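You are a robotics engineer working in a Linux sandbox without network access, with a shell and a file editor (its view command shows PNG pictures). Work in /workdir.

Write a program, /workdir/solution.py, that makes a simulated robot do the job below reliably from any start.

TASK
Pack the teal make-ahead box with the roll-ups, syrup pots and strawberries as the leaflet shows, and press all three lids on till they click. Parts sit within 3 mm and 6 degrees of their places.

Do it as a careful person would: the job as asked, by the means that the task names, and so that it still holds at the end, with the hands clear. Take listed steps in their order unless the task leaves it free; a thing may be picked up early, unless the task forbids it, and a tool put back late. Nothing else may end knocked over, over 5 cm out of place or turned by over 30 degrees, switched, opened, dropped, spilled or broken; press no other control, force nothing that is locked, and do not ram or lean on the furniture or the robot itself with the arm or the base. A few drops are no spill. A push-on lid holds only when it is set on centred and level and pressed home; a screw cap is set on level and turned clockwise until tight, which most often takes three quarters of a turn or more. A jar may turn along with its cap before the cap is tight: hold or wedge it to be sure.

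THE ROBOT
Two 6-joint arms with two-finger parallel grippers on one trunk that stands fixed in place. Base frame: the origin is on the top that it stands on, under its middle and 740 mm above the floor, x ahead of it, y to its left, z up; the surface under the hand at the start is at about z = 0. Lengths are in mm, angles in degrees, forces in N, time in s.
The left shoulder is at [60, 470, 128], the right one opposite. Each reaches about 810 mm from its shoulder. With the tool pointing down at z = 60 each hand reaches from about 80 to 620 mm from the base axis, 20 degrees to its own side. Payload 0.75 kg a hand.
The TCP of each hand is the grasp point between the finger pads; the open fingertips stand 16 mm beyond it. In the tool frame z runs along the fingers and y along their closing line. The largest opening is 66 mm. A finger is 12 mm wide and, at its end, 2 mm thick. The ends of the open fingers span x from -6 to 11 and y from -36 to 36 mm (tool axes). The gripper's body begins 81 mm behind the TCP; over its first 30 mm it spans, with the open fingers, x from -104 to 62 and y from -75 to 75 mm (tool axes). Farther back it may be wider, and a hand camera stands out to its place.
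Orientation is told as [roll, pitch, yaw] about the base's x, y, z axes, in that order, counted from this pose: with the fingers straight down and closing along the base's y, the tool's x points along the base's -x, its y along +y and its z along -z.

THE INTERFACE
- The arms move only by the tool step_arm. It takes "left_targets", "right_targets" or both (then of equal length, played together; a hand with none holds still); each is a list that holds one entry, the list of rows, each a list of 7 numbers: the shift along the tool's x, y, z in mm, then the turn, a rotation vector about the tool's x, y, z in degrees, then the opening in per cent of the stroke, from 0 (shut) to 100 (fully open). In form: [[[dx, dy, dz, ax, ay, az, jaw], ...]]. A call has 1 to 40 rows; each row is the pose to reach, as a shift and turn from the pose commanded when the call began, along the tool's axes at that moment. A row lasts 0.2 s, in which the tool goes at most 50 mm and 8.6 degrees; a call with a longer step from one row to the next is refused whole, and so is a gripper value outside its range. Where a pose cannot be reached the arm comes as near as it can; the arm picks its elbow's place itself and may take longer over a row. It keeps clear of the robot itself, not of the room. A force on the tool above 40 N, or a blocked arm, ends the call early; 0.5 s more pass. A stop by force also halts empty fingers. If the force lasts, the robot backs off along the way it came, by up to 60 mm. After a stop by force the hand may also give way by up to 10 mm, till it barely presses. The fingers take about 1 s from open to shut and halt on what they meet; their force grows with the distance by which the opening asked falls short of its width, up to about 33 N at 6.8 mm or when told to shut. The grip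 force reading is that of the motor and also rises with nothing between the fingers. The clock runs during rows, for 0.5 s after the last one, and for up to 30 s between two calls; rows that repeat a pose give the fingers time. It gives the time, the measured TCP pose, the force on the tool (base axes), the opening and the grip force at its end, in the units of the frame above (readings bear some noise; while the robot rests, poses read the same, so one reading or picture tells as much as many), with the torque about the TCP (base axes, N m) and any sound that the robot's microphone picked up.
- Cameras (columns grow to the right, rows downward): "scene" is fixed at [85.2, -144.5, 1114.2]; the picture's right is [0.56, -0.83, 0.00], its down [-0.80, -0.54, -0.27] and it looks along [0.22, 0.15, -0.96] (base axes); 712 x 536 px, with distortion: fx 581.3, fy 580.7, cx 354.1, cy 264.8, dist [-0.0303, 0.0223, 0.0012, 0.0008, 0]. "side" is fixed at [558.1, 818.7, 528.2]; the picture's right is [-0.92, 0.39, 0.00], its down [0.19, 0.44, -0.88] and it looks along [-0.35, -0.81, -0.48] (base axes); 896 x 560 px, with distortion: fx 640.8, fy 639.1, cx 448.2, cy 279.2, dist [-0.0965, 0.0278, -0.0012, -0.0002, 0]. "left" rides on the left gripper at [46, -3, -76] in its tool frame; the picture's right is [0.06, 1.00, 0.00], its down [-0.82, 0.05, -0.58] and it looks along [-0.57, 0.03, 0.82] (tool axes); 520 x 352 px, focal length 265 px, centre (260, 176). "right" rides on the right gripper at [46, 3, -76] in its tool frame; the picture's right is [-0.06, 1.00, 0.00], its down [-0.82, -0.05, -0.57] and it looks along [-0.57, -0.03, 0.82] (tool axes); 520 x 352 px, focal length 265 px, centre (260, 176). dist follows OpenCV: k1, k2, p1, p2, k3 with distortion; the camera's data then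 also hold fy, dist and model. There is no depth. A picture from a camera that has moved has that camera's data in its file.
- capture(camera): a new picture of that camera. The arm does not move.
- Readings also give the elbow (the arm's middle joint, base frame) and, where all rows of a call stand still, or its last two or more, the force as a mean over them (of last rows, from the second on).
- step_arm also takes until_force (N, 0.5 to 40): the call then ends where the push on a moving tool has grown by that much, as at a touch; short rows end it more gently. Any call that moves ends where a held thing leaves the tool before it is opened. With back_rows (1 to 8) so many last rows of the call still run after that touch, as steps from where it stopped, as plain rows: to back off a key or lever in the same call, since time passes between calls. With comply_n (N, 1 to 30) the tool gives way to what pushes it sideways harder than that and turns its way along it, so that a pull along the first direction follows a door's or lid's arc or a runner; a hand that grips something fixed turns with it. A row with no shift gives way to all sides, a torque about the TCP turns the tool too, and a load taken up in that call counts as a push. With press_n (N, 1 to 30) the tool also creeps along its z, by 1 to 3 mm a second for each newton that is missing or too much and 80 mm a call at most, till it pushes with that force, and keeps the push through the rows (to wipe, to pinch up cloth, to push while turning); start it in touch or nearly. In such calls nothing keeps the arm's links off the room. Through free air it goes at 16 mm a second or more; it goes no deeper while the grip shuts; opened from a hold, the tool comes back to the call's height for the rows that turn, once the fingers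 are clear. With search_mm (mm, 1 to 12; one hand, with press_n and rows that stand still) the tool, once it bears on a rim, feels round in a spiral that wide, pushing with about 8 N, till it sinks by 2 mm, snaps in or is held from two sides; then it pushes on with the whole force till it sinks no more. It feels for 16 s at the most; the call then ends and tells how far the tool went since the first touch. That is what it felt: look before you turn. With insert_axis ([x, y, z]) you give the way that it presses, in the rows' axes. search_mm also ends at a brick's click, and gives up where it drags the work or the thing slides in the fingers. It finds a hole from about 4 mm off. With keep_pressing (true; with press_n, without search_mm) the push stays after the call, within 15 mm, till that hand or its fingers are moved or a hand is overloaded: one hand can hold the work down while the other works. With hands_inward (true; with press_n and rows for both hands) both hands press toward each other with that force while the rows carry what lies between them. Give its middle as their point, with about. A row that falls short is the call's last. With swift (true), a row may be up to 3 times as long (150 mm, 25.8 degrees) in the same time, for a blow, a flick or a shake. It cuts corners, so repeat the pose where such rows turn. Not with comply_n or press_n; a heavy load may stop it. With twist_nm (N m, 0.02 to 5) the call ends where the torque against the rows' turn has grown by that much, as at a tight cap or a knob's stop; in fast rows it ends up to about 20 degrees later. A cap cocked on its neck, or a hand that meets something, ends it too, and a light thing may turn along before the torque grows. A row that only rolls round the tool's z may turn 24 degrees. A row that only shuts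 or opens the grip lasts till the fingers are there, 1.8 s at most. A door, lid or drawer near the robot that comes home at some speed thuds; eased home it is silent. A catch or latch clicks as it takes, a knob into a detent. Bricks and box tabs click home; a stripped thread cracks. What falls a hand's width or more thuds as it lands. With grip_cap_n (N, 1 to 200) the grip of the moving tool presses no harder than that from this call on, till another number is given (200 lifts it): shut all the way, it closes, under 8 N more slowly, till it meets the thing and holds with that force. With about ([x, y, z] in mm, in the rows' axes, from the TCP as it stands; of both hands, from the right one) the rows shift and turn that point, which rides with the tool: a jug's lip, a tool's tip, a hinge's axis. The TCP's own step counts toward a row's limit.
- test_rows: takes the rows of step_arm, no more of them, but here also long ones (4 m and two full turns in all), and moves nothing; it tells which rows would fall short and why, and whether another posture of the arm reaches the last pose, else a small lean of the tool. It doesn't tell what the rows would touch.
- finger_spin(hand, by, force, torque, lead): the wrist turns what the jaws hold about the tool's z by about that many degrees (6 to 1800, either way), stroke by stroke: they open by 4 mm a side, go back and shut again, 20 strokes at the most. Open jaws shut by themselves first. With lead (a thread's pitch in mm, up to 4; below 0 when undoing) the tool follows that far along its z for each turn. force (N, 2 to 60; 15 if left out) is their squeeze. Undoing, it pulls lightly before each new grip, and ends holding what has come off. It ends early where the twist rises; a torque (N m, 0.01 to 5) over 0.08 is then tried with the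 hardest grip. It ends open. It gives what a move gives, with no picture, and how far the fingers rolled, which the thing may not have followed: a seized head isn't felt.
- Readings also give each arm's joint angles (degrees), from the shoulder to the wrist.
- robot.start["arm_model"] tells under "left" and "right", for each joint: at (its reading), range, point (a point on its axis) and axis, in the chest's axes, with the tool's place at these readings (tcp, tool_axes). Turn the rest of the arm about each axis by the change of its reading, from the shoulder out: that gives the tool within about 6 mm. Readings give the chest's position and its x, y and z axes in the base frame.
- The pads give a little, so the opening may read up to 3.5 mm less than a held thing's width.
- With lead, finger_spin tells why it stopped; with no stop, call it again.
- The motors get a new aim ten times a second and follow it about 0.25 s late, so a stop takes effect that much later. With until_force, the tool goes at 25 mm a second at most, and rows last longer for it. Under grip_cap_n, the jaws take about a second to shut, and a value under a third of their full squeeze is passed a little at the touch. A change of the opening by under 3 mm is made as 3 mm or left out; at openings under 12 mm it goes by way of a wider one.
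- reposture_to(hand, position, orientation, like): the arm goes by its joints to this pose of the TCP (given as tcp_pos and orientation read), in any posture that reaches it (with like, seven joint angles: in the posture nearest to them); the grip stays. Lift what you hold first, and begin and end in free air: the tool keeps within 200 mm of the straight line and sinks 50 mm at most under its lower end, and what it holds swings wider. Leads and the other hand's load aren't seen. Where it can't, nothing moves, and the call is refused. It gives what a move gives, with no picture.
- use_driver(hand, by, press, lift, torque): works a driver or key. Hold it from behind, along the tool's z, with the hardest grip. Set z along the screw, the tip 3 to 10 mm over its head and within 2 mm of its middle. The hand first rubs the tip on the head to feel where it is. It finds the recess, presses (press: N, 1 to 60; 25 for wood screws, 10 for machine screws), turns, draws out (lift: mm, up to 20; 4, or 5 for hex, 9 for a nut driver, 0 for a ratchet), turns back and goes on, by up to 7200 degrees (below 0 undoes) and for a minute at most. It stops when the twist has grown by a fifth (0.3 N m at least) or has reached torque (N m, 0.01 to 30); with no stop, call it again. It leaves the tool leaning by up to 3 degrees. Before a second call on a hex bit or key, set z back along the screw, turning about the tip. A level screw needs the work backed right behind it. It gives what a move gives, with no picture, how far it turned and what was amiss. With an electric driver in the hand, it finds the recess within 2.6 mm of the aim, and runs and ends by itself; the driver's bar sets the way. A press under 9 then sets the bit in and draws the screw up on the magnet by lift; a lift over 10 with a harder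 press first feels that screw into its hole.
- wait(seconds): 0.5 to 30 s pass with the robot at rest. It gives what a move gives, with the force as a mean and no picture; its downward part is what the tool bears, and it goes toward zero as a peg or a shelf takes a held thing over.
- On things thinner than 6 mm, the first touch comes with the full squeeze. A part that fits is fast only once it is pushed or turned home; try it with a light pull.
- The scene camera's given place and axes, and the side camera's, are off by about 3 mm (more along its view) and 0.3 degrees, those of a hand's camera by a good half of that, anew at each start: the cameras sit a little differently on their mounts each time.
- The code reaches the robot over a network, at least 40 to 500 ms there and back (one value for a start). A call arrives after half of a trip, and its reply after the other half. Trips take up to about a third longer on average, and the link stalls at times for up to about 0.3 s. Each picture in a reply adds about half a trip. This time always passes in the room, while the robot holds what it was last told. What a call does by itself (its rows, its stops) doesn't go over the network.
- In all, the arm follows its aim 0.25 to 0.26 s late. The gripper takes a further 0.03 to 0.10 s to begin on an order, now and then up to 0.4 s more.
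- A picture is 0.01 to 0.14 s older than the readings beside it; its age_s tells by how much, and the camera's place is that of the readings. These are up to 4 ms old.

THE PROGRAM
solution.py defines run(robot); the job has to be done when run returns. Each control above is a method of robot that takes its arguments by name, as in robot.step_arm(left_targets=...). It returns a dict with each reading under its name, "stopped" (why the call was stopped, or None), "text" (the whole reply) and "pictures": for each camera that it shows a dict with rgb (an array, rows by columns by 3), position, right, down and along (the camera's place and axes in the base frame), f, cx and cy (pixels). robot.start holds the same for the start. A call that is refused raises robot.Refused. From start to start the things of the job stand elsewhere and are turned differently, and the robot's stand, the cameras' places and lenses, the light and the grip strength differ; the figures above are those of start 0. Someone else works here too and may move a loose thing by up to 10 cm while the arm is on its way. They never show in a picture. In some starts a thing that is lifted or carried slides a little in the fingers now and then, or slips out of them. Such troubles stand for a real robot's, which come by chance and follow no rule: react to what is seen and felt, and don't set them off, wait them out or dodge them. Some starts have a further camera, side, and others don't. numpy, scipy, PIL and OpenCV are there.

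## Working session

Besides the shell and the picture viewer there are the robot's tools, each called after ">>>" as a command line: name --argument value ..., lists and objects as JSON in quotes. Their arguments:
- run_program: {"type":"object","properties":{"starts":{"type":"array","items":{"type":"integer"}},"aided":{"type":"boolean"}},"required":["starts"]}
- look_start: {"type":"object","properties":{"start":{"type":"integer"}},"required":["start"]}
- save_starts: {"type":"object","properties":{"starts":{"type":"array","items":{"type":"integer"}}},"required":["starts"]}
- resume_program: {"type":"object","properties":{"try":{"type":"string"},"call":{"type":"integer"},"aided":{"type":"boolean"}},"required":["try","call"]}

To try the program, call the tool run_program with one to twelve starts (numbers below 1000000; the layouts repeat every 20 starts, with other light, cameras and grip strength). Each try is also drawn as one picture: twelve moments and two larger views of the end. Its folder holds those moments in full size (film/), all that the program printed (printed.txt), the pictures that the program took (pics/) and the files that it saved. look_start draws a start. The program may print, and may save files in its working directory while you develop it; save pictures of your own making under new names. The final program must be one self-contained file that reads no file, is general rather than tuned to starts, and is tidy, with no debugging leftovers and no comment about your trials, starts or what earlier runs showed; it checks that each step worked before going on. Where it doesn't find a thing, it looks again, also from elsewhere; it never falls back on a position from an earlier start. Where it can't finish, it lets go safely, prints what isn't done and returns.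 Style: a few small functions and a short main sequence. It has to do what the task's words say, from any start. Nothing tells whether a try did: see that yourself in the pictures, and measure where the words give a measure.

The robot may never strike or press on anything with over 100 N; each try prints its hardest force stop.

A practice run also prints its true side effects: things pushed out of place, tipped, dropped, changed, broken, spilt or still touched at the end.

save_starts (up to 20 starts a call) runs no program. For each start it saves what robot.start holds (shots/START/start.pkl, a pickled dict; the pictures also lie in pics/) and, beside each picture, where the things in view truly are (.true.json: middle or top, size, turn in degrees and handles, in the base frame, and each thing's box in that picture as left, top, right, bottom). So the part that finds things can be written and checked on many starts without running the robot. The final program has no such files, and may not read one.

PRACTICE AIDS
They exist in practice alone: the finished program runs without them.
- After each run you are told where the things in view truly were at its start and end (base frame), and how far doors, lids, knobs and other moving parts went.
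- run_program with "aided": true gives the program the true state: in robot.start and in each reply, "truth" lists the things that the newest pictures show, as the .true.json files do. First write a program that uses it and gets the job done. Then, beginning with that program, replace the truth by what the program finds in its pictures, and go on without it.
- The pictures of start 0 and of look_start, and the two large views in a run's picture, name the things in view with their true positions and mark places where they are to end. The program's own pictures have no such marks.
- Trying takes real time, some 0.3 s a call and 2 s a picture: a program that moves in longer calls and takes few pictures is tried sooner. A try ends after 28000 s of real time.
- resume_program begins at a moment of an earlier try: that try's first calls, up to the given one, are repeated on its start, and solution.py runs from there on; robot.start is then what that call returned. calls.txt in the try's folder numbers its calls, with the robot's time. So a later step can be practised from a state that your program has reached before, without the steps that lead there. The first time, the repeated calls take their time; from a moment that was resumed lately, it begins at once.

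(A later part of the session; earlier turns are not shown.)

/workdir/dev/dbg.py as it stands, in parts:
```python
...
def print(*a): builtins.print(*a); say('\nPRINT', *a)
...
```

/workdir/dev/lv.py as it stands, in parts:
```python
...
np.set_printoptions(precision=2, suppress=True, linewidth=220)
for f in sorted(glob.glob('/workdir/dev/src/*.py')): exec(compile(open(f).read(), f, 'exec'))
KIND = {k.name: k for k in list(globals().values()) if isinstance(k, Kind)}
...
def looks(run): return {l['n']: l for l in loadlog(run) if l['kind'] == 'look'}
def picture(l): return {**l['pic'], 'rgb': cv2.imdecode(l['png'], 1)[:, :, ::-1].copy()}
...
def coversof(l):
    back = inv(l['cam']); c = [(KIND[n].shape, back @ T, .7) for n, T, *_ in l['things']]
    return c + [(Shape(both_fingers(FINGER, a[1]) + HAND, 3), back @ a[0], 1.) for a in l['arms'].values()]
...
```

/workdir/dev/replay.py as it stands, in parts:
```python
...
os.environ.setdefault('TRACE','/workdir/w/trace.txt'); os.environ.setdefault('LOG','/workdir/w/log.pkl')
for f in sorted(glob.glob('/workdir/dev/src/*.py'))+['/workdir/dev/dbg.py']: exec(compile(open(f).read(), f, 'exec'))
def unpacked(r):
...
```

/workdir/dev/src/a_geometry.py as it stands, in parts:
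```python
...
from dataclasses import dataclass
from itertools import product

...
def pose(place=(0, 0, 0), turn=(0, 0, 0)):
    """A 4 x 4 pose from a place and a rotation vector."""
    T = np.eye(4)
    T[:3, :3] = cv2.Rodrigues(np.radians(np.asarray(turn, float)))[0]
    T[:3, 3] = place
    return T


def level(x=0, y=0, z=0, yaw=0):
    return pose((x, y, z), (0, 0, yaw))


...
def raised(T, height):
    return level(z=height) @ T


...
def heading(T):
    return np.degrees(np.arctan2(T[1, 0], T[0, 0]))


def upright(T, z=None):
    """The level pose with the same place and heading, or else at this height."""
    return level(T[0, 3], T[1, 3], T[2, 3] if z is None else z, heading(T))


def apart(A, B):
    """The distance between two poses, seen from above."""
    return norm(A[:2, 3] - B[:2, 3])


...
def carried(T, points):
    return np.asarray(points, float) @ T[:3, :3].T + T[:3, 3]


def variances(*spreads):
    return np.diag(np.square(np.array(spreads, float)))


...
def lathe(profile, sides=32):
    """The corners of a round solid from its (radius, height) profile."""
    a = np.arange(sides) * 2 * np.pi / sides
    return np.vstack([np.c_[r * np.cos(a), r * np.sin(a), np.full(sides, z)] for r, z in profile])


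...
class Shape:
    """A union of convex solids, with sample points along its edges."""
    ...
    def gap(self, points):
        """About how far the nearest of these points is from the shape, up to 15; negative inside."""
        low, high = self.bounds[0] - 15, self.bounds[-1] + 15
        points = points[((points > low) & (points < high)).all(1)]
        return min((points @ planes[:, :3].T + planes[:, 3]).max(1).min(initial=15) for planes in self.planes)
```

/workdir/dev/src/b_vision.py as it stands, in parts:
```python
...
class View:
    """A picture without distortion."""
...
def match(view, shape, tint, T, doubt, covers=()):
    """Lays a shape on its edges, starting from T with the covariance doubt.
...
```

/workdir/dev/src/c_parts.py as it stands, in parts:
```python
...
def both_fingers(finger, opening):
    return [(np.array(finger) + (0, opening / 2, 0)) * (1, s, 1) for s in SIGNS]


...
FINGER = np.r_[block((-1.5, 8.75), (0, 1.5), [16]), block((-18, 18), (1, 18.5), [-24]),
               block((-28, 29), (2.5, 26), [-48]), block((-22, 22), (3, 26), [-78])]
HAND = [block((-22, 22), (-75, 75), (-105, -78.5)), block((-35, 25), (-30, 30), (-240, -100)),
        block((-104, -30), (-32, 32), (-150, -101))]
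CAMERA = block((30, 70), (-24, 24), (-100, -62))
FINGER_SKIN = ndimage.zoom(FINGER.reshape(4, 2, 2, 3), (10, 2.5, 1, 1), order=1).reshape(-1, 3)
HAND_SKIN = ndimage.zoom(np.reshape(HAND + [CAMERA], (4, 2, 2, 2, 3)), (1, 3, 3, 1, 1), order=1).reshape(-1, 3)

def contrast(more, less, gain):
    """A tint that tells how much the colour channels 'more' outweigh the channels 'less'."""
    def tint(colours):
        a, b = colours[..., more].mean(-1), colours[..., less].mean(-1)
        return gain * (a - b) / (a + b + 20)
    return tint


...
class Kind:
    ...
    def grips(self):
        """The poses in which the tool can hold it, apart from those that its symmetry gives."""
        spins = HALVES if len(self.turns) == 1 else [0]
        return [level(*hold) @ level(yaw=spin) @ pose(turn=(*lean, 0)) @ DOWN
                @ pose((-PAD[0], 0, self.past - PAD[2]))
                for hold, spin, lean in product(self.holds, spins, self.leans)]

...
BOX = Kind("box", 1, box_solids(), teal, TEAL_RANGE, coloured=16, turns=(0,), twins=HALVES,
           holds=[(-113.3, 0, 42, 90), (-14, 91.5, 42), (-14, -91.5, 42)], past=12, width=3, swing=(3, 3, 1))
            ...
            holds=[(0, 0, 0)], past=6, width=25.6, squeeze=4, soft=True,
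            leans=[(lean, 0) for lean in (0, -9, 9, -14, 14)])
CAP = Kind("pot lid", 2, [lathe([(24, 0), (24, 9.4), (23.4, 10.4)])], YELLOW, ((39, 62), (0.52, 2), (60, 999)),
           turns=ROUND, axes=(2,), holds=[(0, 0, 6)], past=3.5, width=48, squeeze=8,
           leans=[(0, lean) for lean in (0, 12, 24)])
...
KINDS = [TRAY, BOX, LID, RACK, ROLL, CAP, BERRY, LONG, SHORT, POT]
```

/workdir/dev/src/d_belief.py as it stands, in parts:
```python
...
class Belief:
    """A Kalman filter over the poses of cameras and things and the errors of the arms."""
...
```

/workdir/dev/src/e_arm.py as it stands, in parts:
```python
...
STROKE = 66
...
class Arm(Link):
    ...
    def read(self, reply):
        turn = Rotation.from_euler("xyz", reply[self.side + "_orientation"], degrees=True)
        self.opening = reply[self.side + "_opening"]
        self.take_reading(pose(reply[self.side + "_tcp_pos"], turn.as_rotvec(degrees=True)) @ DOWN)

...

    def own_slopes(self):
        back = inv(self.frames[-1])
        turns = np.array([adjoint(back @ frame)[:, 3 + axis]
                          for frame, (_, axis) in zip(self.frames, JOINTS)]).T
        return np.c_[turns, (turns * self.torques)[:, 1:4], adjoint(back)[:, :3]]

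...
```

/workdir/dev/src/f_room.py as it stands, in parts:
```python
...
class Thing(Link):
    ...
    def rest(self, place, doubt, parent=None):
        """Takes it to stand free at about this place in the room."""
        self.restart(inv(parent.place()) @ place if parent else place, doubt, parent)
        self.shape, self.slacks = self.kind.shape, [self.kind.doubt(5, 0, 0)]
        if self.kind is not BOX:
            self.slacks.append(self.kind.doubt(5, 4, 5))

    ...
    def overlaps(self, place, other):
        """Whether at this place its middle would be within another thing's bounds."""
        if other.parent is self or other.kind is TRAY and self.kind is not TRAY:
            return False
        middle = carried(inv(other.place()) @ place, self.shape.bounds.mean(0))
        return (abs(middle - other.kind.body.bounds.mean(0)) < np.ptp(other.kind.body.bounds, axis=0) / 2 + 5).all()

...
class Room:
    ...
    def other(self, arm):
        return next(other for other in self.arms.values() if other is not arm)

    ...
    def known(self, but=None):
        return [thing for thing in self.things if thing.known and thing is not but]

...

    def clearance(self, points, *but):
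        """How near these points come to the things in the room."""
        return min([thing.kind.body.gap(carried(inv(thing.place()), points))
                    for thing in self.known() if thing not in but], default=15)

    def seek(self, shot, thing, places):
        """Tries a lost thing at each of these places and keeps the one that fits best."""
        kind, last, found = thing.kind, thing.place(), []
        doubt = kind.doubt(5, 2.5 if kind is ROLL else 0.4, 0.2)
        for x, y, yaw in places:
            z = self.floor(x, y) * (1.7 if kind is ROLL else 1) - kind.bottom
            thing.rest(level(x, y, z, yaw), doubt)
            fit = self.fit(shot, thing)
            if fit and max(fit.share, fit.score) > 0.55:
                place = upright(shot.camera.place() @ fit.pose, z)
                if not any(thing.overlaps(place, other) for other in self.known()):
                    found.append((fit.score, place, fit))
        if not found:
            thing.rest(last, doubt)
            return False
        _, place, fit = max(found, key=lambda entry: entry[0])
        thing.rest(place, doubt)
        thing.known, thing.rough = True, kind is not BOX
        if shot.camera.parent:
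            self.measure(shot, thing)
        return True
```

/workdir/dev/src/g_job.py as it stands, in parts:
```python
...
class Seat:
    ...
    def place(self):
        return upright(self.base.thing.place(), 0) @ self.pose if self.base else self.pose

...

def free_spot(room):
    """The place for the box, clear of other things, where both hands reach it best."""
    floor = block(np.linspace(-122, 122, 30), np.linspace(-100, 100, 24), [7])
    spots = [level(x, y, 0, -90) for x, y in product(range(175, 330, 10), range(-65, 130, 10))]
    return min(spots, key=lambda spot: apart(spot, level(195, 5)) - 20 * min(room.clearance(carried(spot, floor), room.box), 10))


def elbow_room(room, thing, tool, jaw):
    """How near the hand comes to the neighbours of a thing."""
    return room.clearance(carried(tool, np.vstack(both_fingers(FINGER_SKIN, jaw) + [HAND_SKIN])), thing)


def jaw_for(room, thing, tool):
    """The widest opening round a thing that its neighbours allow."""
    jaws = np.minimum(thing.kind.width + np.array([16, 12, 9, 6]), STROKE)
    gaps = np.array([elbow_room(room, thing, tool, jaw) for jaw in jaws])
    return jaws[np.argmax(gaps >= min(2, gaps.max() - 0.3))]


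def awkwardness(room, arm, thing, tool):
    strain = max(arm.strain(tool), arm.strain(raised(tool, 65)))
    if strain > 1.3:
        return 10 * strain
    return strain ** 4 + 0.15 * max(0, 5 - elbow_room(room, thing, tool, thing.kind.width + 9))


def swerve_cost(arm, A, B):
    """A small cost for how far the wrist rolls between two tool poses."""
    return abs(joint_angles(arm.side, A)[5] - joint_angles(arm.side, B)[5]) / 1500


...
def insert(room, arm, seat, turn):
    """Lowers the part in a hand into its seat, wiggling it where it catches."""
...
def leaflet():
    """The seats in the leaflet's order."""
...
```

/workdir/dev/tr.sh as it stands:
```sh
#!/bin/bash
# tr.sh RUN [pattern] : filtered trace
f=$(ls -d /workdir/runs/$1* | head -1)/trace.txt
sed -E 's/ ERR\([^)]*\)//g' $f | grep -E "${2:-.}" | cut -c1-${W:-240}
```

```bash
cd /workdir; W=300 dev/tr.sh 017 | awk '/-- fill pot lid/{n++} n==1' | sed -E 's/; (strawberry|long divider|short divider|rack|roll-up)//g'| head -44
```

```text
-- fill pot lid
-- approach pot lid right
  #387 t=600 l (314.6 113.1 209.2 | 70.1 tilt 31.9) o66.1 F[-2.3, 0.9, -1.6] g0.1   ['stops so far: 2, the hardest at 52 N'] miss [ 0.3  0.6 -1.4]
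  #388 t=603 r (137.8 -292.2 116.3 | -104.8 tilt 12.0) o66.1 F[0.8, 2.5, 0.2] g0.1   ['stops so far: 2, the hardest at 52 N'] miss [ 0.7 -0.2 -1.1]
LOOK 147 #389 right 0.2s: box; syrup pot; pot lid <0.56/0.54/3 0.58/0.54/0 0.60/0.63/1>
  #390 t=605 r (145.0 -264.6 83.3 | -105.3 tilt 12.0) o66.1 F[0.2, -1.9, 0.2] g0.1   ['stops so far: 2, the hardest at 52 N'] miss [ 0.5 -0.2  0.3]
LOOK 148 #391 right 0.2s: box; pot lid <0.78/0.70/2 0.78/0.70/2 0.81/0.82/0> d[ 0.1 -0.2  2.4  0.8 -0.9  0. ]
CHECK pot lid False offset [225.33 -27.64   1.17] tries 0 rel [-224.8  -15.1  -28.3    0.2   -1.2  -59.6]
-- take pot lid right
  #392 t=606 r (145.1 -264.1 83.5 | -105.3 tilt 11.9) o66.1 F[-0.9, -2.2, 0.7] g0.0   ['stops so far: 2, the hardest at 52 N']
  #393 t=608 r (141.1 -275.0 33.9 | -105.0 tilt 12.1) o66.1 F[-0.2, 0.0, 2.2] g0.0   ['stops so far: 2, the hardest at 52 N'] miss [-0.6  0.3  0.8]
  #394 t=610 r (140.5 -278.2 19.9 | -104.9 tilt 12.1) o66.1 F[-0.6, 0.3, 1.4] g0.1   ['stops so far: 2, the hardest at 52 N'] miss [-0.5 -0.2  0.2]
  #395 t=612 r (141.1 -279.4 18.8 | -104.8 tilt 12.2) o47.3 F[0.2, 1.8, 4.8] g5.4 {'grip_cap_n': 8}  ['stops so far: 2, the hardest at 52 N']
  #396 t=614 r (141.8 -278.6 44.2 | -104.7 tilt 12.1) o47.3 F[0.6, 0.4, -1.8] g5.9   ['stops so far: 2, the hardest at 52 N'] miss [0.7 0.8 0.4]
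LOOK 149 #397 right 0.1s: box; pot lid <0.88/0.85/2 0.87/0.85/0>
-- carry pot lid right
  #398 t=616 r (141.7 -278.1 86.7 | -104.9 tilt 12.0) o47.3 F[-0.5, 0.7, -2.4] g6.0   ['stops so far: 2, the hardest at 52 N'] miss [0.1 0.  1.1]
  #399 t=620 r (237.4 -78.0 85.3 | -60.6 tilt 13.0) o47.3 F[-0.3, -3.4, 0.3] g5.9   ['stops so far: 2, the hardest at 52 N'] miss [-0.5 -0.6  0.1]
LOOK 150 #400 left 0.6s: box <0.89/0.82/0 0.90/0.83/1> NO <0.48/0.48/3>; pot lid; syrup pot; pot lid <0.74/0.68/4 0.89/0.85/1> d[ 0.4  1.5 -1.9 -0.3  0.1  0. ]; syrup pot <0.88/0.74/0 0.90/0.76/0 0.90/0.77/0>
LOOK 151 #401 right 0.4s: box <1.00/0.93/5 1.00/0.93/0> NO <0.52/0.52/3>; pot lid <0.97/0.92/6 0.96/0.93/1> d[-0.3 -1.3  1.1 -0.3  0.  -0. ]; syrup pot HIDDEN <->
  #402 t=623 r (236.9 -76.3 69.0 | -60.1 tilt 12.5) o47.3 F[0.5, 0.1, 2.5] g6.1   ['stops so far: 2, the hardest at 52 N'] miss [-0.9  1.3  0.7]
  #403 t=624 r (237.5 -77.3 58.1 | -60.3 tilt 12.2) o47.3 F[0.6, 1.4, 1.7] g6.1   ['stops so far: 2, the hardest at 52 N'] miss [-0.3  0.3 -0.3]
LOOK 152 #404 left 0.6s: box <0.91/0.82/0 0.90/0.83/0> NO <0.50/0.50/3>; pot lid; syrup pot; pot lid <0.84/0.76/1 0.96/0.89/0> d[ 0.4  1.6  0.1 -0.5  0.1  0. ]; syrup pot <0.78/0.66/0 0.82/0.67/0 0.83/0.69/0>
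LOOK 153 #405 right 0.5s: box <1.00/0.96/2 1.00/0.96/0> NO <0.21/0.21/0> NO <0.36/0.36/1>; pot lid <0.97/0.93/4 0.97/0.94/0> d[-0.4 -1.4 -0.4  1.4 -0.3 -0. ]; syrup pot HIDDEN <->
-- insert pot lid right
  #406 t=627 r (239.4 -77.3 56.7 | -60.9 tilt 13.3) o47.3 F[-1.2, -3.7, 0.0] g6.0   ['stops so far: 2, the hardest at 52 N'] miss [1.6 0.2 0.2]
  #407 t=629 r (238.3 -77.9 48.2 | -60.4 tilt 13.4) o47.3 F[-0.7, -0.5, 6.5] g5.4   ['stops so far: 2, the hardest at 52 N'] miss [ 0.4 -0.4  1.2]
LOOK 154 #408 left 0.4s: box NO <0.48/0.48/3>; pot lid; syrup pot; pot lid <0.93/0.85/1 0.97/0.88/0>
LOOK 155 #409 right 0.3s: box; pot lid <0.94/0.89/6 0.95/0.92/0>
  #410 t=631 r (238.3 -77.6 46.9 | -60.4 tilt 13.1) o47.3 F[0.3, 1.9, 7.8] g5.7   ['stops so far: 2, the hardest at 52 N'] miss [ 0.4 -0.   0.8]
-- let_go pot lid right
  #411 t=632 r (237.5 -77.6 46.4 | -60.2 tilt 12.8) o54.2 F[-0.6, 0.5, 0.0] g0.1   ['heard: snap', 'stops so far: 2, the hardest at 52 N']
  #412 t=634 r (234.5 -70.8 84.3 | -60.5 tilt 12.6) o54.2 F[0.6, 0.6, -2.3] g0.1   ['stops so far: 2, the hardest at 52 N'] miss [ 1.2 -0.4  1.4]
-- approach pot lid right
  #413 t=638 r (240.3 -114.2 140.7 | -90.3 tilt 0.3) o66.1 F[1.5, 3.5, 0.2] g0.1   ['stops so far: 2, the hardest at 52 N'] miss [ 0.4 -0.4 -0.5]
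LOOK 156 #414 right 0.7s: box <0.70/0.70/2 0.70/0.71/2>; syrup pot; pot lid <0.86/0.84/5 0.86/0.84/4 0.87/0.88/1> d[ 0.6 -0.1  2.9  0.8 -0.9 -0. ]; syrup pot HIDDEN <->
  #415 t=640 r (241.8 -78.2 84.8 | -90.3 tilt 0.2) o66.1 F[-1.9, -1.4, 0.0] g0.0   ['stops so far: 2, the hardest at 52 N'] miss [1.4 0.3 0.8]
LOOK 157 #416 right 0.6s: box <0.64/0.68/3 0.79/0.73/6> NO <0.55/0.55/3>; syrup pot; pot lid <0.93/0.93/1 0.94/0.93/1 0.93/0.93/0>; syrup pot HIDDEN <->
LOOK 158 #417 left 0.5s: box <0.92/0.83/0 0.92/0.84/1> NO <0.50/0.50/2>; syrup pot; pot lid <0.91/0.82/1 0.97/0.89/0 0.98/0.92/1> d[ 2.8  1.3  0.8 -0.8  1.6  0. ]; syrup pot HIDDEN <->
CHECK pot lid False offset [3.28 3.86 0.61] tries 1 rel [  3.2   0.6   3.5   0.4   0.5 -14.7] TRUE in box (82.0 47.0 30.8 | -139.0 tilt 0.0) 0
-- take pot lid right
  #418 t=643 r (242.4 -76.7 84.9 | -90.3 tilt 0.5) o60.0 F[-1.1, -2.2, 0.1] g0.1   ['stops so far: 2, the hardest at 52 N']
  #419 t=644 r (241.4 -76.5 65.1 | -89.9 tilt 0.2) o60.0 F[0.6, 0.5, 0.4] g0.1   ['stops so far: 2, the hardest at 52 N'] miss [-0.1 -0.7 -0.6]
  #420 t=646 r (241.5 -75.8 53.0 | -90.3 tilt 0.2) o60.0 F[0.3, 0.4, 1.7] g0.1   ['stops so far: 2, the hardest at 52 N'] miss [-0.   0.   0.5]
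```

```bash
cd /workdir; python3 dev/lv.py 017 147,148,149,150,156,157 2 1.4
```

```text
(no output)
```

View /workdir/w/s.png

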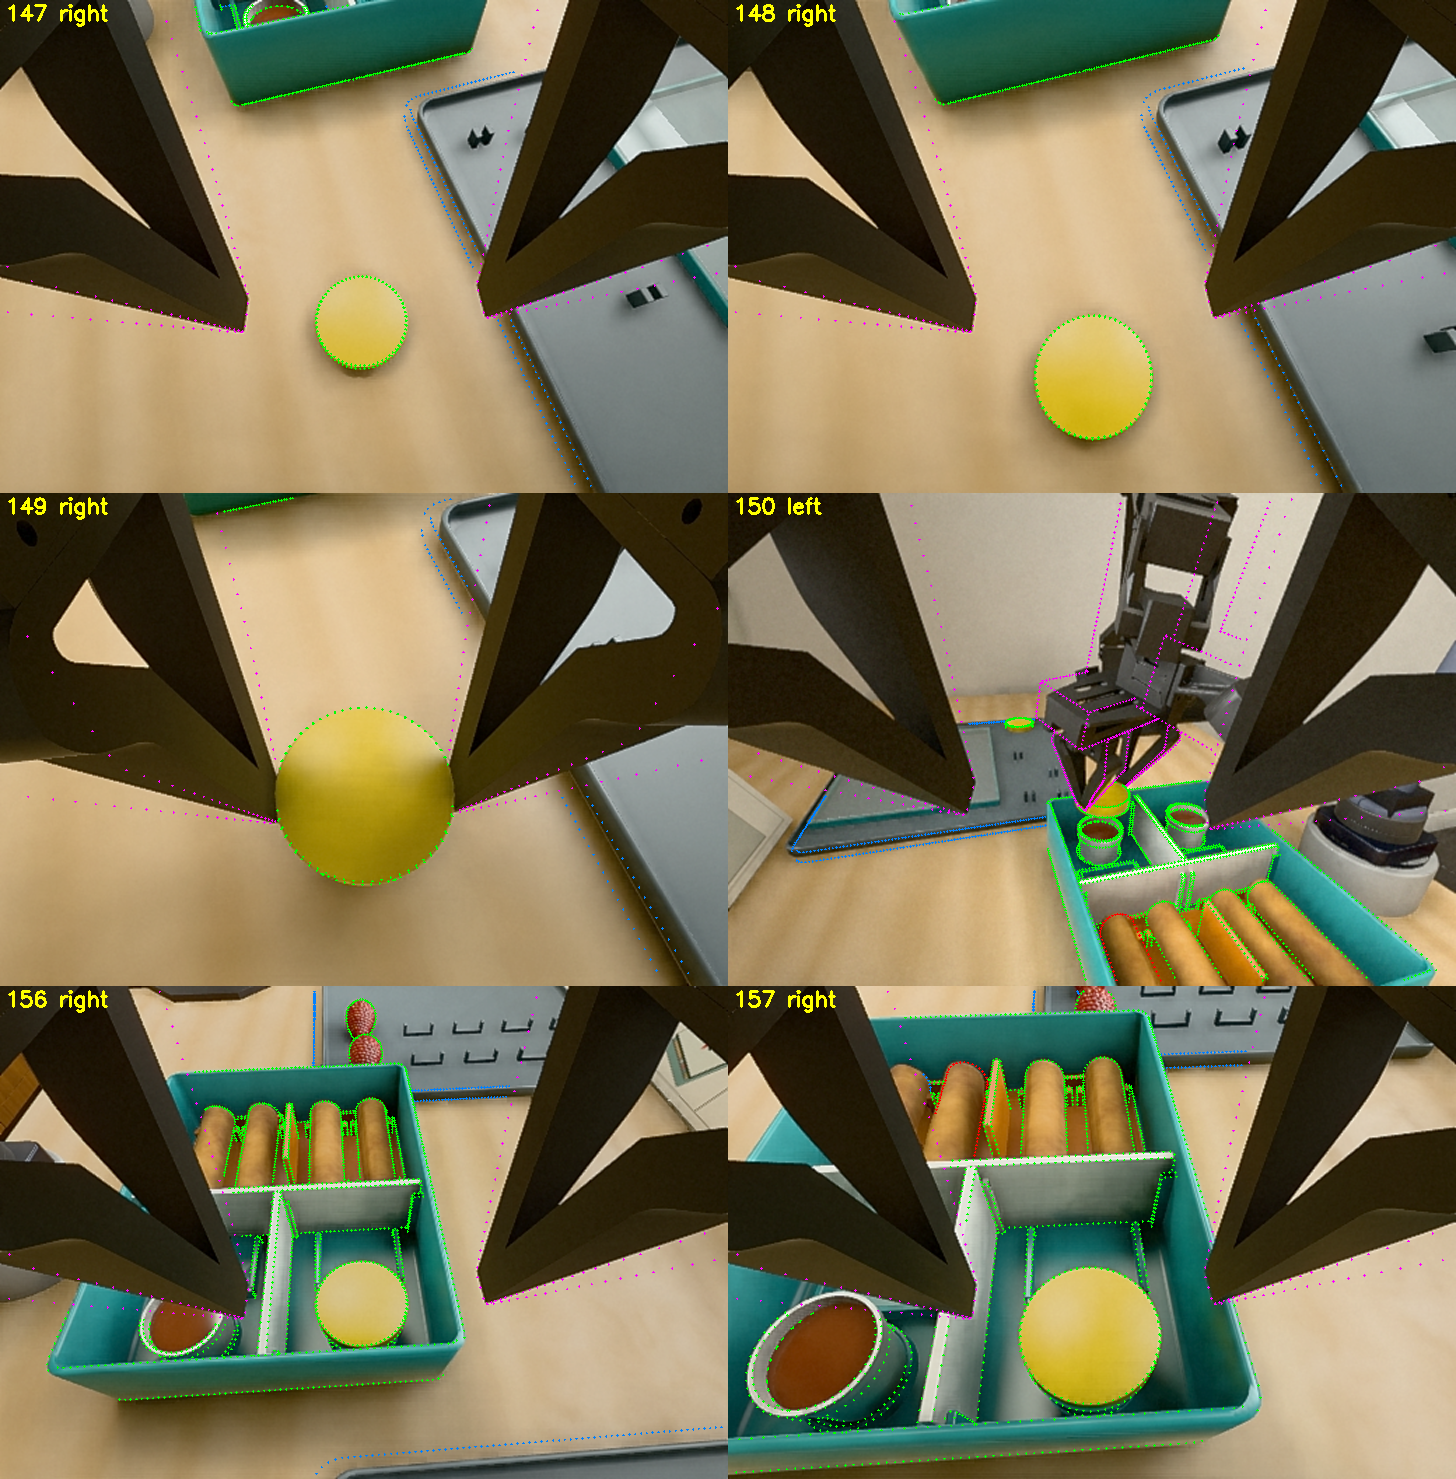

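```bash
cd /workdir; cat > dev/cap.py <<'E'
import sys; sys.argv=['x']; exec(open('/workdir/dev/lv.py').read().split("if __name__")[0])
L=looks('017')
sel=[n for n in L if n>=147 and n<215]
for prof in ([(24,0),(24,9.4),(23.4,10.4)],[(24,0),(24,10.4)],[(24.2,0),(24.2,10.5)],[(24.4,0),(24.4,10.5)],[(24.2,0),(24.2,11)]):
    sh=Shape([lathe(prof,48)]); out={}
    for n in sel:
        l=L[n]; v=View(picture(l)); cov=coversof(l)
        for k,(name,T,hand,ok) in enumerate(l['things']):
            if name!='pot lid' or hand or not ok: continue
            z=0 if T[2,3]<4 and T[0,3]<200 else 4.3 if T[2,3]<12 else 30.5
            T0=inv(l['cam'])@upright(T,z)
            if norm(T0[:3,3])>330: continue
            f=match(v,sh,CAP.tint,T0,variances(3,3,5,.3,.3,.1),cov[:k]+cov[k+1:])
            if f and f.share>.55: out.setdefault((l['name'],z,int(norm(T0[:3,3])/50)*50),[]).append(((l['cam']@f.pose)[2,3]-z,f.share,f.score))
    print(prof); 
    for k in sorted(out): print('   ',k,len(out[k]),np.median(out[k],axis=0))
E
python3 dev/cap.py
```

```text
[(24, 0), (24, 9.4), (23.4, 10.4)]
    ('right', 0, 150) 1 [2.04 0.82 0.83]
    ('right', 0, 200) 1 [1.66 0.6  0.6 ]
    ('right', 30.5, 100) 6 [2.91 0.95 0.93]
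    ('right', 30.5, 200) 6 [3.85 0.91 0.89]
[(24, 0), (24, 10.4)]
    ('right', 0, 150) 1 [0.42 0.82 0.82]
    ('right', 0, 200) 1 [-0.25  0.68  0.7 ]
    ('right', 30.5, 100) 6 [1.32 0.94 0.94]
    ('right', 30.5, 200) 6 [1.65 0.9  0.91]
[(24.2, 0), (24.2, 10.5)]
    ('right', 0, 150) 1 [-0.98  0.82  0.82]
    ('right', 0, 200) 1 [-1.81  0.68  0.7 ]
    ('right', 30.5, 100) 6 [0.24 0.94 0.94]
    ('right', 30.5, 200) 6 [0.21 0.9  0.91]
[(24.4, 0), (24.4, 10.5)]
    ('right', 0, 150) 1 [-2.28  0.82  0.82]
    ('right', 0, 200) 1 [-3.31  0.67  0.69]
    ('right', 30.5, 100) 6 [-0.78  0.94  0.94]
    ('right', 30.5, 200) 6 [-1.24  0.89  0.91]
[(24.2, 0), (24.2, 11)]
    ('right', 0, 150) 1 [-1.46  0.82  0.82]
    ('right', 0, 200) 1 [-2.29  0.68  0.7 ]
    ('right', 30.5, 100) 6 [-0.31  0.94  0.94]
    ('right', 30.5, 200) 6 [-0.33  0.89  0.9 ]
```

```bash
cd /workdir; grep -E "heard" runs/017*/trace.txt | cut -c1-150 | head; python3 - <<'E'
import sys; sys.argv=['x']; exec(open('/workdir/dev/lv.py').read().split("if __name__")[0])
L=looks('017')
for n in range(19,200,1):
    l=L.get(n)
    if not l or not l['truth']: continue
    b=[t for t in l['truth'] if t['name']=='make-ahead box']; T=[t[1] for t in l['things'] if t[0]=='box'][0]
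    if b and (n<64 and n>44 or n%12==0): print(n,l['name'],b[0]['centre'],b[0]['yaw'],T[:3,3],round(heading(T),1), [(t['centre'],t['yaw']) for t in l['truth'] if t['name']=='roll-up rack'],[(t[1][:3,3]) for t in l['things'] if t[0]=='rack'])
E
```

```text
  #411 t=632 r (237.5 -77.6 46.4 | -60.2 tilt 12.8) o54.2 F[-0.6, 0.5, 0.0] g0.1   ['heard: snap', 'stops so far: 2, the hardest at 52 N']
24 left [186.0, 2.0, 28.0] -90.0 [194.36   3.24  -0.29] -90.0 [([395.0, 359.0, 24.0], 87.0)] [array([405.15, 361.27,   4.49])]
36 left [186.0, 2.0, 28.0] -90.0 [194.6    3.18  -0.1 ] -90.1 [([395.0, 359.0, 24.0], 87.0)] [array([405.29, 361.19,   4.56])]
45 right [186.0, 0.0, 28.0] -90.0 [194.74   3.12  -0.15] -90.1 [([395.0, 359.0, 24.0], 87.0)] [array([405.41, 361.27,   4.68])]
46 left [186.0, 0.0, 28.0] -90.0 [194.76   3.08  -0.13] -90.1 [([395.0, 359.0, 24.0], 87.0)] [array([405.43, 361.25,   4.68])]
47 left [186.0, 0.0, 28.0] -90.0 [194.86   3.14  -0.29] -90.1 [([395.0, 359.0, 24.0], 87.0)] [array([405.65, 360.99,   4.9 ])]
48 left [186.0, 0.0, 28.0] -90.0 [194.88   3.08  -0.28] -90.2 [([395.0, 359.0, 24.0], 87.0)] [array([405.65, 360.96,   4.97])]
49 left [186.0, 0.0, 28.0] -90.0 [194.89   3.09  -0.29] -90.2 [([397.0, 359.0, 49.0], 88.0)] [array([407.76, 361.26,  29.57])]
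50 right [186.0, 0.0, 28.0] -90.0 [194.7    3.02  -0.29] -90.2 [([187.0, 55.0, 85.0], 90.0)] [array([195.76,  57.22,  65.41])]
51 left [186.0, 0.0, 28.0] -90.0 [194.7    3.02  -0.29] -90.2 [([187.0, 55.0, 85.0], 90.0)] [array([196.77,  57.86,  65.3 ])]
52 right [186.0, 0.0, 28.0] -90.0 [194.64   2.95  -0.3 ] -90.2 [([185.0, 56.0, 78.0], 90.0)] [array([194.31,  57.97,  58.38])]
53 left [186.0, 0.0, 28.0] -90.0 [194.64   2.85  -0.32] -90.2 [([185.0, 56.0, 77.0], 90.0)] [array([194.79,  58.77,  57.91])]
54 right [186.0, 0.0, 28.0] -90.0 [194.6    2.83  -0.32] -90.2 [([186.0, 56.0, 66.0], 90.0)] [array([194.63,  57.08,  47.54])]
55 left [186.0, 0.0, 28.0] -90.0 [194.58   2.82  -0.33] -90.2 [([186.0, 56.0, 66.0], 90.0)] [array([195.35,  58.14,  46.86])]
56 left [186.0, 0.0, 28.0] -90.0 [194.55   0.61  -0.33] -90.4 [([186.0, 55.0, 24.0], 90.0)] [array([195.85,  57.04,   4.53])]
57 left [186.0, 0.0, 28.0] -90.0 [194.3    0.97  -0.31] -90.4 [([186.0, 55.0, 24.0], 90.0)] [array([195.6 ,  57.31,   4.74])]
58 right [186.0, 0.0, 28.0] -90.0 [194.1    1.66  -0.3 ] -90.3 [([186.0, 55.0, 24.0], 90.0)] [array([195.35,  57.72,   4.69])]
59 left [186.0, 0.0, 28.0] -90.0 [194.1    1.48  -0.29] -90.4 [([186.0, 55.0, 24.0], 90.0)] [array([195.36,  57.59,   4.67])]
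60 left [186.0, 0.0, 28.0] -90.0 [194.04   1.45  -0.25] -90.3 [([186.0, 55.0, 24.0], 90.0)] [array([195.29,  57.59,   4.74])]
61 left [186.0, 0.0, 28.0] -90.0 [193.99   1.46  -0.24] -90.3 [([186.0, 55.0, 24.0], 90.0)] [array([195.25,  57.61,   4.76])]
62 right [186.0, 0.0, 28.0] -90.0 [193.95   1.58  -0.23] -90.4 [([186.0, 55.0, 24.0], 90.0)] [array([195.15,  57.61,   4.7 ])]
63 left [186.0, 0.0, 28.0] -90.0 [194.03   1.53  -0.23] -90.4 [([186.0, 55.0, 24.0], 90.0)] [array([195.19,  57.63,   4.71])]
72 left [186.0, 0.0, 28.0] -90.0 [193.93   1.54  -0.27] -90.4 [([186.0, 55.0, 24.0], 90.0)] [array([195.05,  57.72,   4.68])]
84 left [186.0, 0.0, 28.0] -90.0 [193.98   1.44  -0.26] -90.4 [([186.0, 55.0, 24.0], 90.0)] [array([195.06,  57.7 ,   4.65])]
96 left [186.0, 0.0, 28.0] -90.0 [193.95   1.41  -0.26] -90.4 [([189.0, 55.0, 24.0], 90.0)] [array([197.75,  57.14,   4.62])]
108 left [186.0, 0.0, 28.0] -90.0 [193.94   1.45  -0.27] -90.4 [([188.0, 55.0, 24.0], 90.0)] [array([197.43,  57.95,   6.12])]
120 left [186.0, -1.0, 28.0] -90.0 [194.11   1.26  -0.27] -90.4 [([187.0, 54.0, 24.0], 90.0)] [array([195.86,  57.24,   4.66])]
132 right [186.0, -1.0, 28.0] -90.0 [194.3    1.68  -0.31] -90.5 [([187.0, 54.0, 24.0], 90.0)] [array([195.93,  56.9 ,   4.26])]
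144 right [186.0, -1.0, 28.0] -90.0 [194.35   1.7   -0.32] -90.5 [([187.0, 54.0, 24.0], 90.0)] [array([195.91,  56.76,   4.24])]
156 right [186.0, -1.0, 28.0] -90.0 [194.26   1.43  -0.36] -90.5 [([187.0, 54.0, 24.0], 90.0)] [array([195.84,  56.31,   4.18])]
168 right [186.0, -1.0, 28.0] -90.0 [194.33   1.45  -0.38] -90.5 [([187.0, 54.0, 24.0], 90.0)] [array([195.85,  56.23,   4.06])]
180 left [186.0, 0.0, 28.0] -90.0 [194.36   1.43  -0.38] -90.5 [([187.0, 54.0, 24.0], 90.0)] [array([195.88,  56.21,   4.02])]
192 left [186.0, 0.0, 28.0] -90.0 [194.36   1.46  -0.39] -90.5 [([187.0, 54.0, 24.0], 90.0)] [array([195.87,  56.21,   4.  ])]
```

```bash
cd /workdir; cat > dev/ed.py <<'E'
def sub(f,a,b,n=1):
    import glob
    p=glob.glob('/workdir/dev/src/'+f+'*')[0] if not f.endswith('dbg.py') else '/workdir/dev/dbg.py'
    s=open(p).read(); assert s.count(a)>=1,(f,a[:80]); assert n==0 or s.count(a)==1,('many',f,a[:80]); open(p,'w').write(s.replace(a,b))
def cut(f,a,b,new):
    """replace from the text a up to (not including) the text b"""
    import glob
    p=glob.glob('/workdir/dev/src/'+f+'*')[0]; s=open(p).read(); i=s.index(a); j=s.index(b,i) if b else len(s); open(p,'w').write(s[:i]+new+s[j:])
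E
python3 - <<'E'
import sys; sys.path.insert(0,'/workdir/dev'); from ed import *
sub('a','from itertools import product','from functools import lru_cache\nfrom itertools import product')
sub('c','[lathe([(24, 0), (24, 9.4), (23.4, 10.4)])]','[lathe([(24.1, 0), (24.1, 10.5)])]')
sub('c','(0, -9, 9, -14, 14)','(0, -10, 10, -17, 17)')
cut('c','FINGER_SKIN =','\n\ndef contrast','''HAND_SKIN = Shape(HAND + [CAMERA], 25).points


@lru_cache
def hand_shape(opening):
    return Shape(both_fingers(FINGER, opening) + HAND + [CAMERA], 5)
''')
cut('f','    def clearance','    def seek','''    def clearance(self, shape, T, but):
        """How near a shape at T comes to the things in the room."""
        gaps = [15]
        for thing in self.known(but):
            body, there = thing.kind.body, inv(thing.place()) @ T
            if but not in thing.ancestors():
                gaps += [body.gap(carried(there, shape.points)), shape.gap(carried(inv(there), body.points))]
        return min(gaps)

''')
sub('f','''        if other.parent is self or other.kind''','''        if self in other.ancestors() or other.kind''')
sub('d','''    def own_slopes(self):''','''    def ancestors(self):
        return [self.parent, *self.parent.ancestors()] if self.parent else []

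    def own_slopes(self):''')
cut('g','def free_spot','def swerve_cost','''def free_spot(room):
    """The place for the box, clear of other things, where both hands reach it best."""
    slab = Shape([BOX.shape.bounds], 8)
    spots = [level(x, y, 0, -90) for x, y in product(range(175, 330, 10), range(-65, 130, 10))]
    return min(spots, key=lambda spot: apart(spot, level(195, 5)) - 20 * min(room.clearance(slab, spot, room.box), 15))


def elbow_room(room, thing, tool, jaw):
    """How near the hand comes to the neighbours of a thing."""
    return room.clearance(hand_shape(round(jaw)), tool, thing)


def jaw_for(room, thing, tool):
    """The widest opening round a thing that its neighbours allow."""
    jaws = np.minimum(thing.kind.width + np.array([16, 12, 9, 6]), STROKE)
    gaps = np.array([elbow_room(room, thing, tool, jaw) for jaw in jaws])
    return jaws[np.argmax(gaps >= min(2, gaps.max() - 0.3))]


def awkwardness(room, arm, thing, tool):
    strain = max(arm.strain(tool), arm.strain(raised(tool, 65)))
    if strain > 1.3:
        return 10 * strain
    return strain ** 4 + max(0, 5 - elbow_room(room, thing, tool, thing.kind.width + 9)) ** 2 / 40


''')
E
cat > dev/er.py <<'E'
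import sys; sys.argv=['x']; exec(open('/workdir/dev/lv.py').read().split("if __name__")[0])
import time
class R(Room):
    def __init__(s):
        s.belief=Belief(); s.things=[Thing(s.belief,k) for k in KINDS for _ in range(k.count)]; s.box=[t for t in s.things if t.kind is BOX][0]
room=R(); seats=leaflet(); seats[0].pose=level(195,5,0,-90)
for seat in seats:
    t=seat.thing=[t for t in room.things if t.kind is seat.kind and not t.known][0]
    t0=time.time()
    for g,h in zip(seat.kind.grips(),product(seat.kind.holds,[0,180] if len(seat.kind.turns)==1 else [0],seat.kind.leans)):
        for turn in ([0] if len(seat.kind.turns)<3 else (0,45,90,135,180)):
            tool=seat.place()@level(yaw=turn)@g
            print(seat.kind.name,seat.pose[:2,3],h[1:],turn,[round(elbow_room(room,t,tool,min(66,t.kind.width+j)),1) for j in (-3,6,9,12,16)])
    t.rest(seat.place(),np.zeros((6,6))); t.known=True
print(time.time()-t0)
E
python3 dev/er.py | sed 's/np.float64//g' | grep -v -- "-47" | cut -c1-120
```

```text
box [195.   5.] (0, (0, 0)) 0 [15, 15, 15, 15, 15]
box [195.   5.] (180, (0, 0)) 0 [15, 15, 15, 15, 15]
box [195.   5.] (0, (0, 0)) 0 [15, 15, 15, 15, 15]
box [195.   5.] (180, (0, 0)) 0 [15, 15, 15, 15, 15]
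box [195.   5.] (0, (0, 0)) 0 [15, 15, 15, 15, 15]
box [195.   5.] (180, (0, 0)) 0 [15, 15, 15, 15, 15]
long divider [9. 0.] (0, (0, 0)) 0 [15, 15, 15, 15, 15]
short divider [61.5  0. ] (0, (0, 0)) 0 [15, 15, 15, 15, 15]
rack [-54.   0.] (0, (0, 0)) 0 [15, 15, 15, 15, 15]
roll-up [ 0.   64.15] (0, (0, 0)) 0 [(-4.1), (-8.2), (-8.1), (-8.2), (-6.8)]
roll-up [ 0.   64.15] (0, (-10, 0)) 0 [(-8.8), (-5.2), (-3.7), (-2.2), (-1.4)]
roll-up [ 0.   64.15] (0, (10, 0)) 0 [(3.1), (-1.1), (-2.5), (-3.8), (-5.7)]
roll-up [ 0.   64.15] (0, (-17, 0)) 0 [(-4.7), (-1.5), (-1.6), (-1.2), (-1.6)]
roll-up [ 0.   64.15] (0, (17, 0)) 0 [(4.0), (2.6), (2.2), (0.9), (-1.0)]
roll-up [  0.   -64.15] (0, (0, 0)) 0 [(-4.1), (-8.2), (-8.1), (-8.2), (-6.8)]
roll-up [  0.   -64.15] (0, (-10, 0)) 0 [(3.1), (-1.1), (-2.5), (-3.8), (-5.7)]
roll-up [  0.   -64.15] (0, (10, 0)) 0 [(-8.8), (-5.2), (-3.7), (-2.2), (-1.4)]
roll-up [  0.   -64.15] (0, (-17, 0)) 0 [(4.0), (2.6), (2.2), (0.9), (-1.0)]
roll-up [  0.   -64.15] (0, (17, 0)) 0 [(-4.7), (-1.5), (-1.6), (-1.2), (-1.6)]
roll-up [ 0.  26.1] (0, (0, 0)) 0 [(-1.1), (-5.3), (-6.1), (-4.7), (-6.2)]
roll-up [ 0.  26.1] (0, (-10, 0)) 0 [(3.4), (-0.1), (-1.5), (-2.8), (-4.7)]
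roll-up [ 0.  26.1] (0, (10, 0)) 0 [(-6.7), (-6.5), (-5.0), (-3.5), (-1.6)]
roll-up [ 0.  26.1] (0, (-17, 0)) 0 [(2.1), (-2.1), (-3.4), (-4.8), (-6.7)]
roll-up [ 0.  26.1] (0, (17, 0)) 0 [(-7.4), (-2.9), (-1.7), (-1.7), (-1.8)]
roll-up [  0.  -26.1] (0, (0, 0)) 0 [(-1.1), (-5.3), (-6.1), (-4.7), (-6.2)]
roll-up [  0.  -26.1] (0, (-10, 0)) 0 [(-6.7), (-6.5), (-5.0), (-3.5), (-1.6)]
roll-up [  0.  -26.1] (0, (10, 0)) 0 [(3.4), (-0.1), (-1.5), (-2.8), (-4.7)]
roll-up [  0.  -26.1] (0, (-17, 0)) 0 [(-7.4), (-2.9), (-1.7), (-1.7), (-1.8)]
roll-up [  0.  -26.1] (0, (17, 0)) 0 [(2.1), (-2.1), (-3.4), (-4.8), (-6.7)]
syrup pot [83.5 47. ] (0, (0, 0)) 0 [(8.8), (4.9), (3.5), (2.1), (0.3)]
syrup pot [83.5 47. ] (0, (0, 0)) 45 [(-3.6), (-5.4), (-6.2), (-6.2), (-6.1)]
syrup pot [83.5 47. ] (0, (0, 0)) 90 [(-4.5), (-5.9), (-5.1), (-3.6), (-1.6)]
syrup pot [83.5 47. ] (0, (0, 0)) 135 [(-3.4), (-5.5), (-5.9), (-6.1), (-6.2)]
syrup pot [83.5 47. ] (0, (0, 0)) 180 [(8.8), (4.9), (3.5), (2.1), (0.3)]
pot lid [0. 0.] (0, (0, 0)) 0 [(1.3), (4.5), (3.3), (1.9), (0.1)]
pot lid [0. 0.] (0, (0, 0)) 45 [(-3.1), (-4.8), (-4.9), (-5.0), (-5.1)]
pot lid [0. 0.] (0, (0, 0)) 90 [(-4.7), (-3.7), (-2.2), (-1.3), (0.7)]
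pot lid [0. 0.] (0, (0, 0)) 135 [(-2.2), (-4.1), (-5.0), (-4.8), (-4.9)]
pot lid [0. 0.] (0, (0, 0)) 180 [(1.3), (4.5), (3.3), (1.9), (0.1)]
pot lid [0. 0.] (0, (0, 12)) 0 [(1.2), (3.0), (1.8), (0.4), (-1.2)]
pot lid [0. 0.] (0, (0, 12)) 45 [(-5.0), (-5.1), (-5.2), (-4.9), (-5.1)]
pot lid [0. 0.] (0, (0, 12)) 90 [(-5.2), (-3.8), (-2.3), (-1.3), (0.7)]
pot lid [0. 0.] (0, (0, 12)) 135 [(-0.0), (-2.2), (-2.7), (-4.1), (-4.1)]
pot lid [0. 0.] (0, (0, 12)) 180 [(1.2), (3.0), (1.9), (0.5), (-1.1)]
pot lid [0. 0.] (0, (0, 24)) 0 [(0.4), (-0.1), (-0.6), (-1.5), (-3.0)]
pot lid [0. 0.] (0, (0, 24)) 45 [(-5.8), (-5.4), (-5.2), (-5.1), (-5.1)]
pot lid [0. 0.] (0, (0, 24)) 90 [(-5.9), (-3.8), (-2.3), (-1.3), (0.7)]
pot lid [0. 0.] (0, (0, 24)) 135 [(-0.9), (-2.7), (-3.7), (-3.7), (-4.9)]
pot lid [0. 0.] (0, (0, 24)) 180 [(1.0), (0.8), (-0.1), (-1.4), (-2.8)]
pot lid [0. 0.] (0, (0, 0)) 0 [(1.3), (4.5), (3.3), (1.9), (0.1)]
pot lid [0. 0.] (0, (0, 0)) 45 [(-3.0), (-4.7), (-5.0), (-4.8), (-4.9)]
pot lid [0. 0.] (0, (0, 0)) 90 [(-4.7), (-3.7), (-2.2), (-1.3), (0.7)]
pot lid [0. 0.] (0, (0, 0)) 135 [(-2.4), (-4.3), (-4.9), (-5.0), (-5.1)]
pot lid [0. 0.] (0, (0, 0)) 180 [(1.3), (4.5), (3.3), (1.9), (0.1)]
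pot lid [0. 0.] (0, (0, 12)) 0 [(1.2), (3.0), (1.8), (0.4), (-1.2)]
pot lid [0. 0.] (0, (0, 12)) 45 [(-4.9), (-5.3), (-5.3), (-5.1), (-4.9)]
pot lid [0. 0.] (0, (0, 12)) 90 [(-5.2), (-3.8), (-2.3), (-1.3), (0.7)]
pot lid [0. 0.] (0, (0, 12)) 135 [(0.0), (-2.4), (-2.6), (-3.9), (-4.0)]
pot lid [0. 0.] (0, (0, 12)) 180 [(1.2), (3.0), (1.9), (0.5), (-1.1)]
pot lid [0. 0.] (0, (0, 24)) 0 [(0.4), (-0.1), (-0.6), (-1.5), (-3.0)]
pot lid [0. 0.] (0, (0, 24)) 45 [(-5.8), (-5.5), (-5.3), (-5.3), (-4.9)]
pot lid [0. 0.] (0, (0, 24)) 90 [(-5.9), (-3.8), (-2.3), (-1.3), (0.7)]
pot lid [0. 0.] (0, (0, 24)) 135 [(1.0), (0.0), (-0.6), (-1.5), (-2.7)]
pot lid [0. 0.] (0, (0, 24)) 180 [(1.0), (0.8), (-0.1), (-1.4), (-2.8)]
strawberry [36.8 47. ] (0, (0, 0)) 0 [(2.3), (-1.4), (-2.8), (-4.3), (-6.2)]
strawberry [36.8 47. ] (180, (0, 0)) 0 [(2.3), (-1.4), (-2.8), (-4.3), (-6.2)]
box lid [0. 0.] (0, (0, 0)) 0 [(14.5), (14.5), (14.5), (14.5), (14.5)]
0.0383000373840332
```

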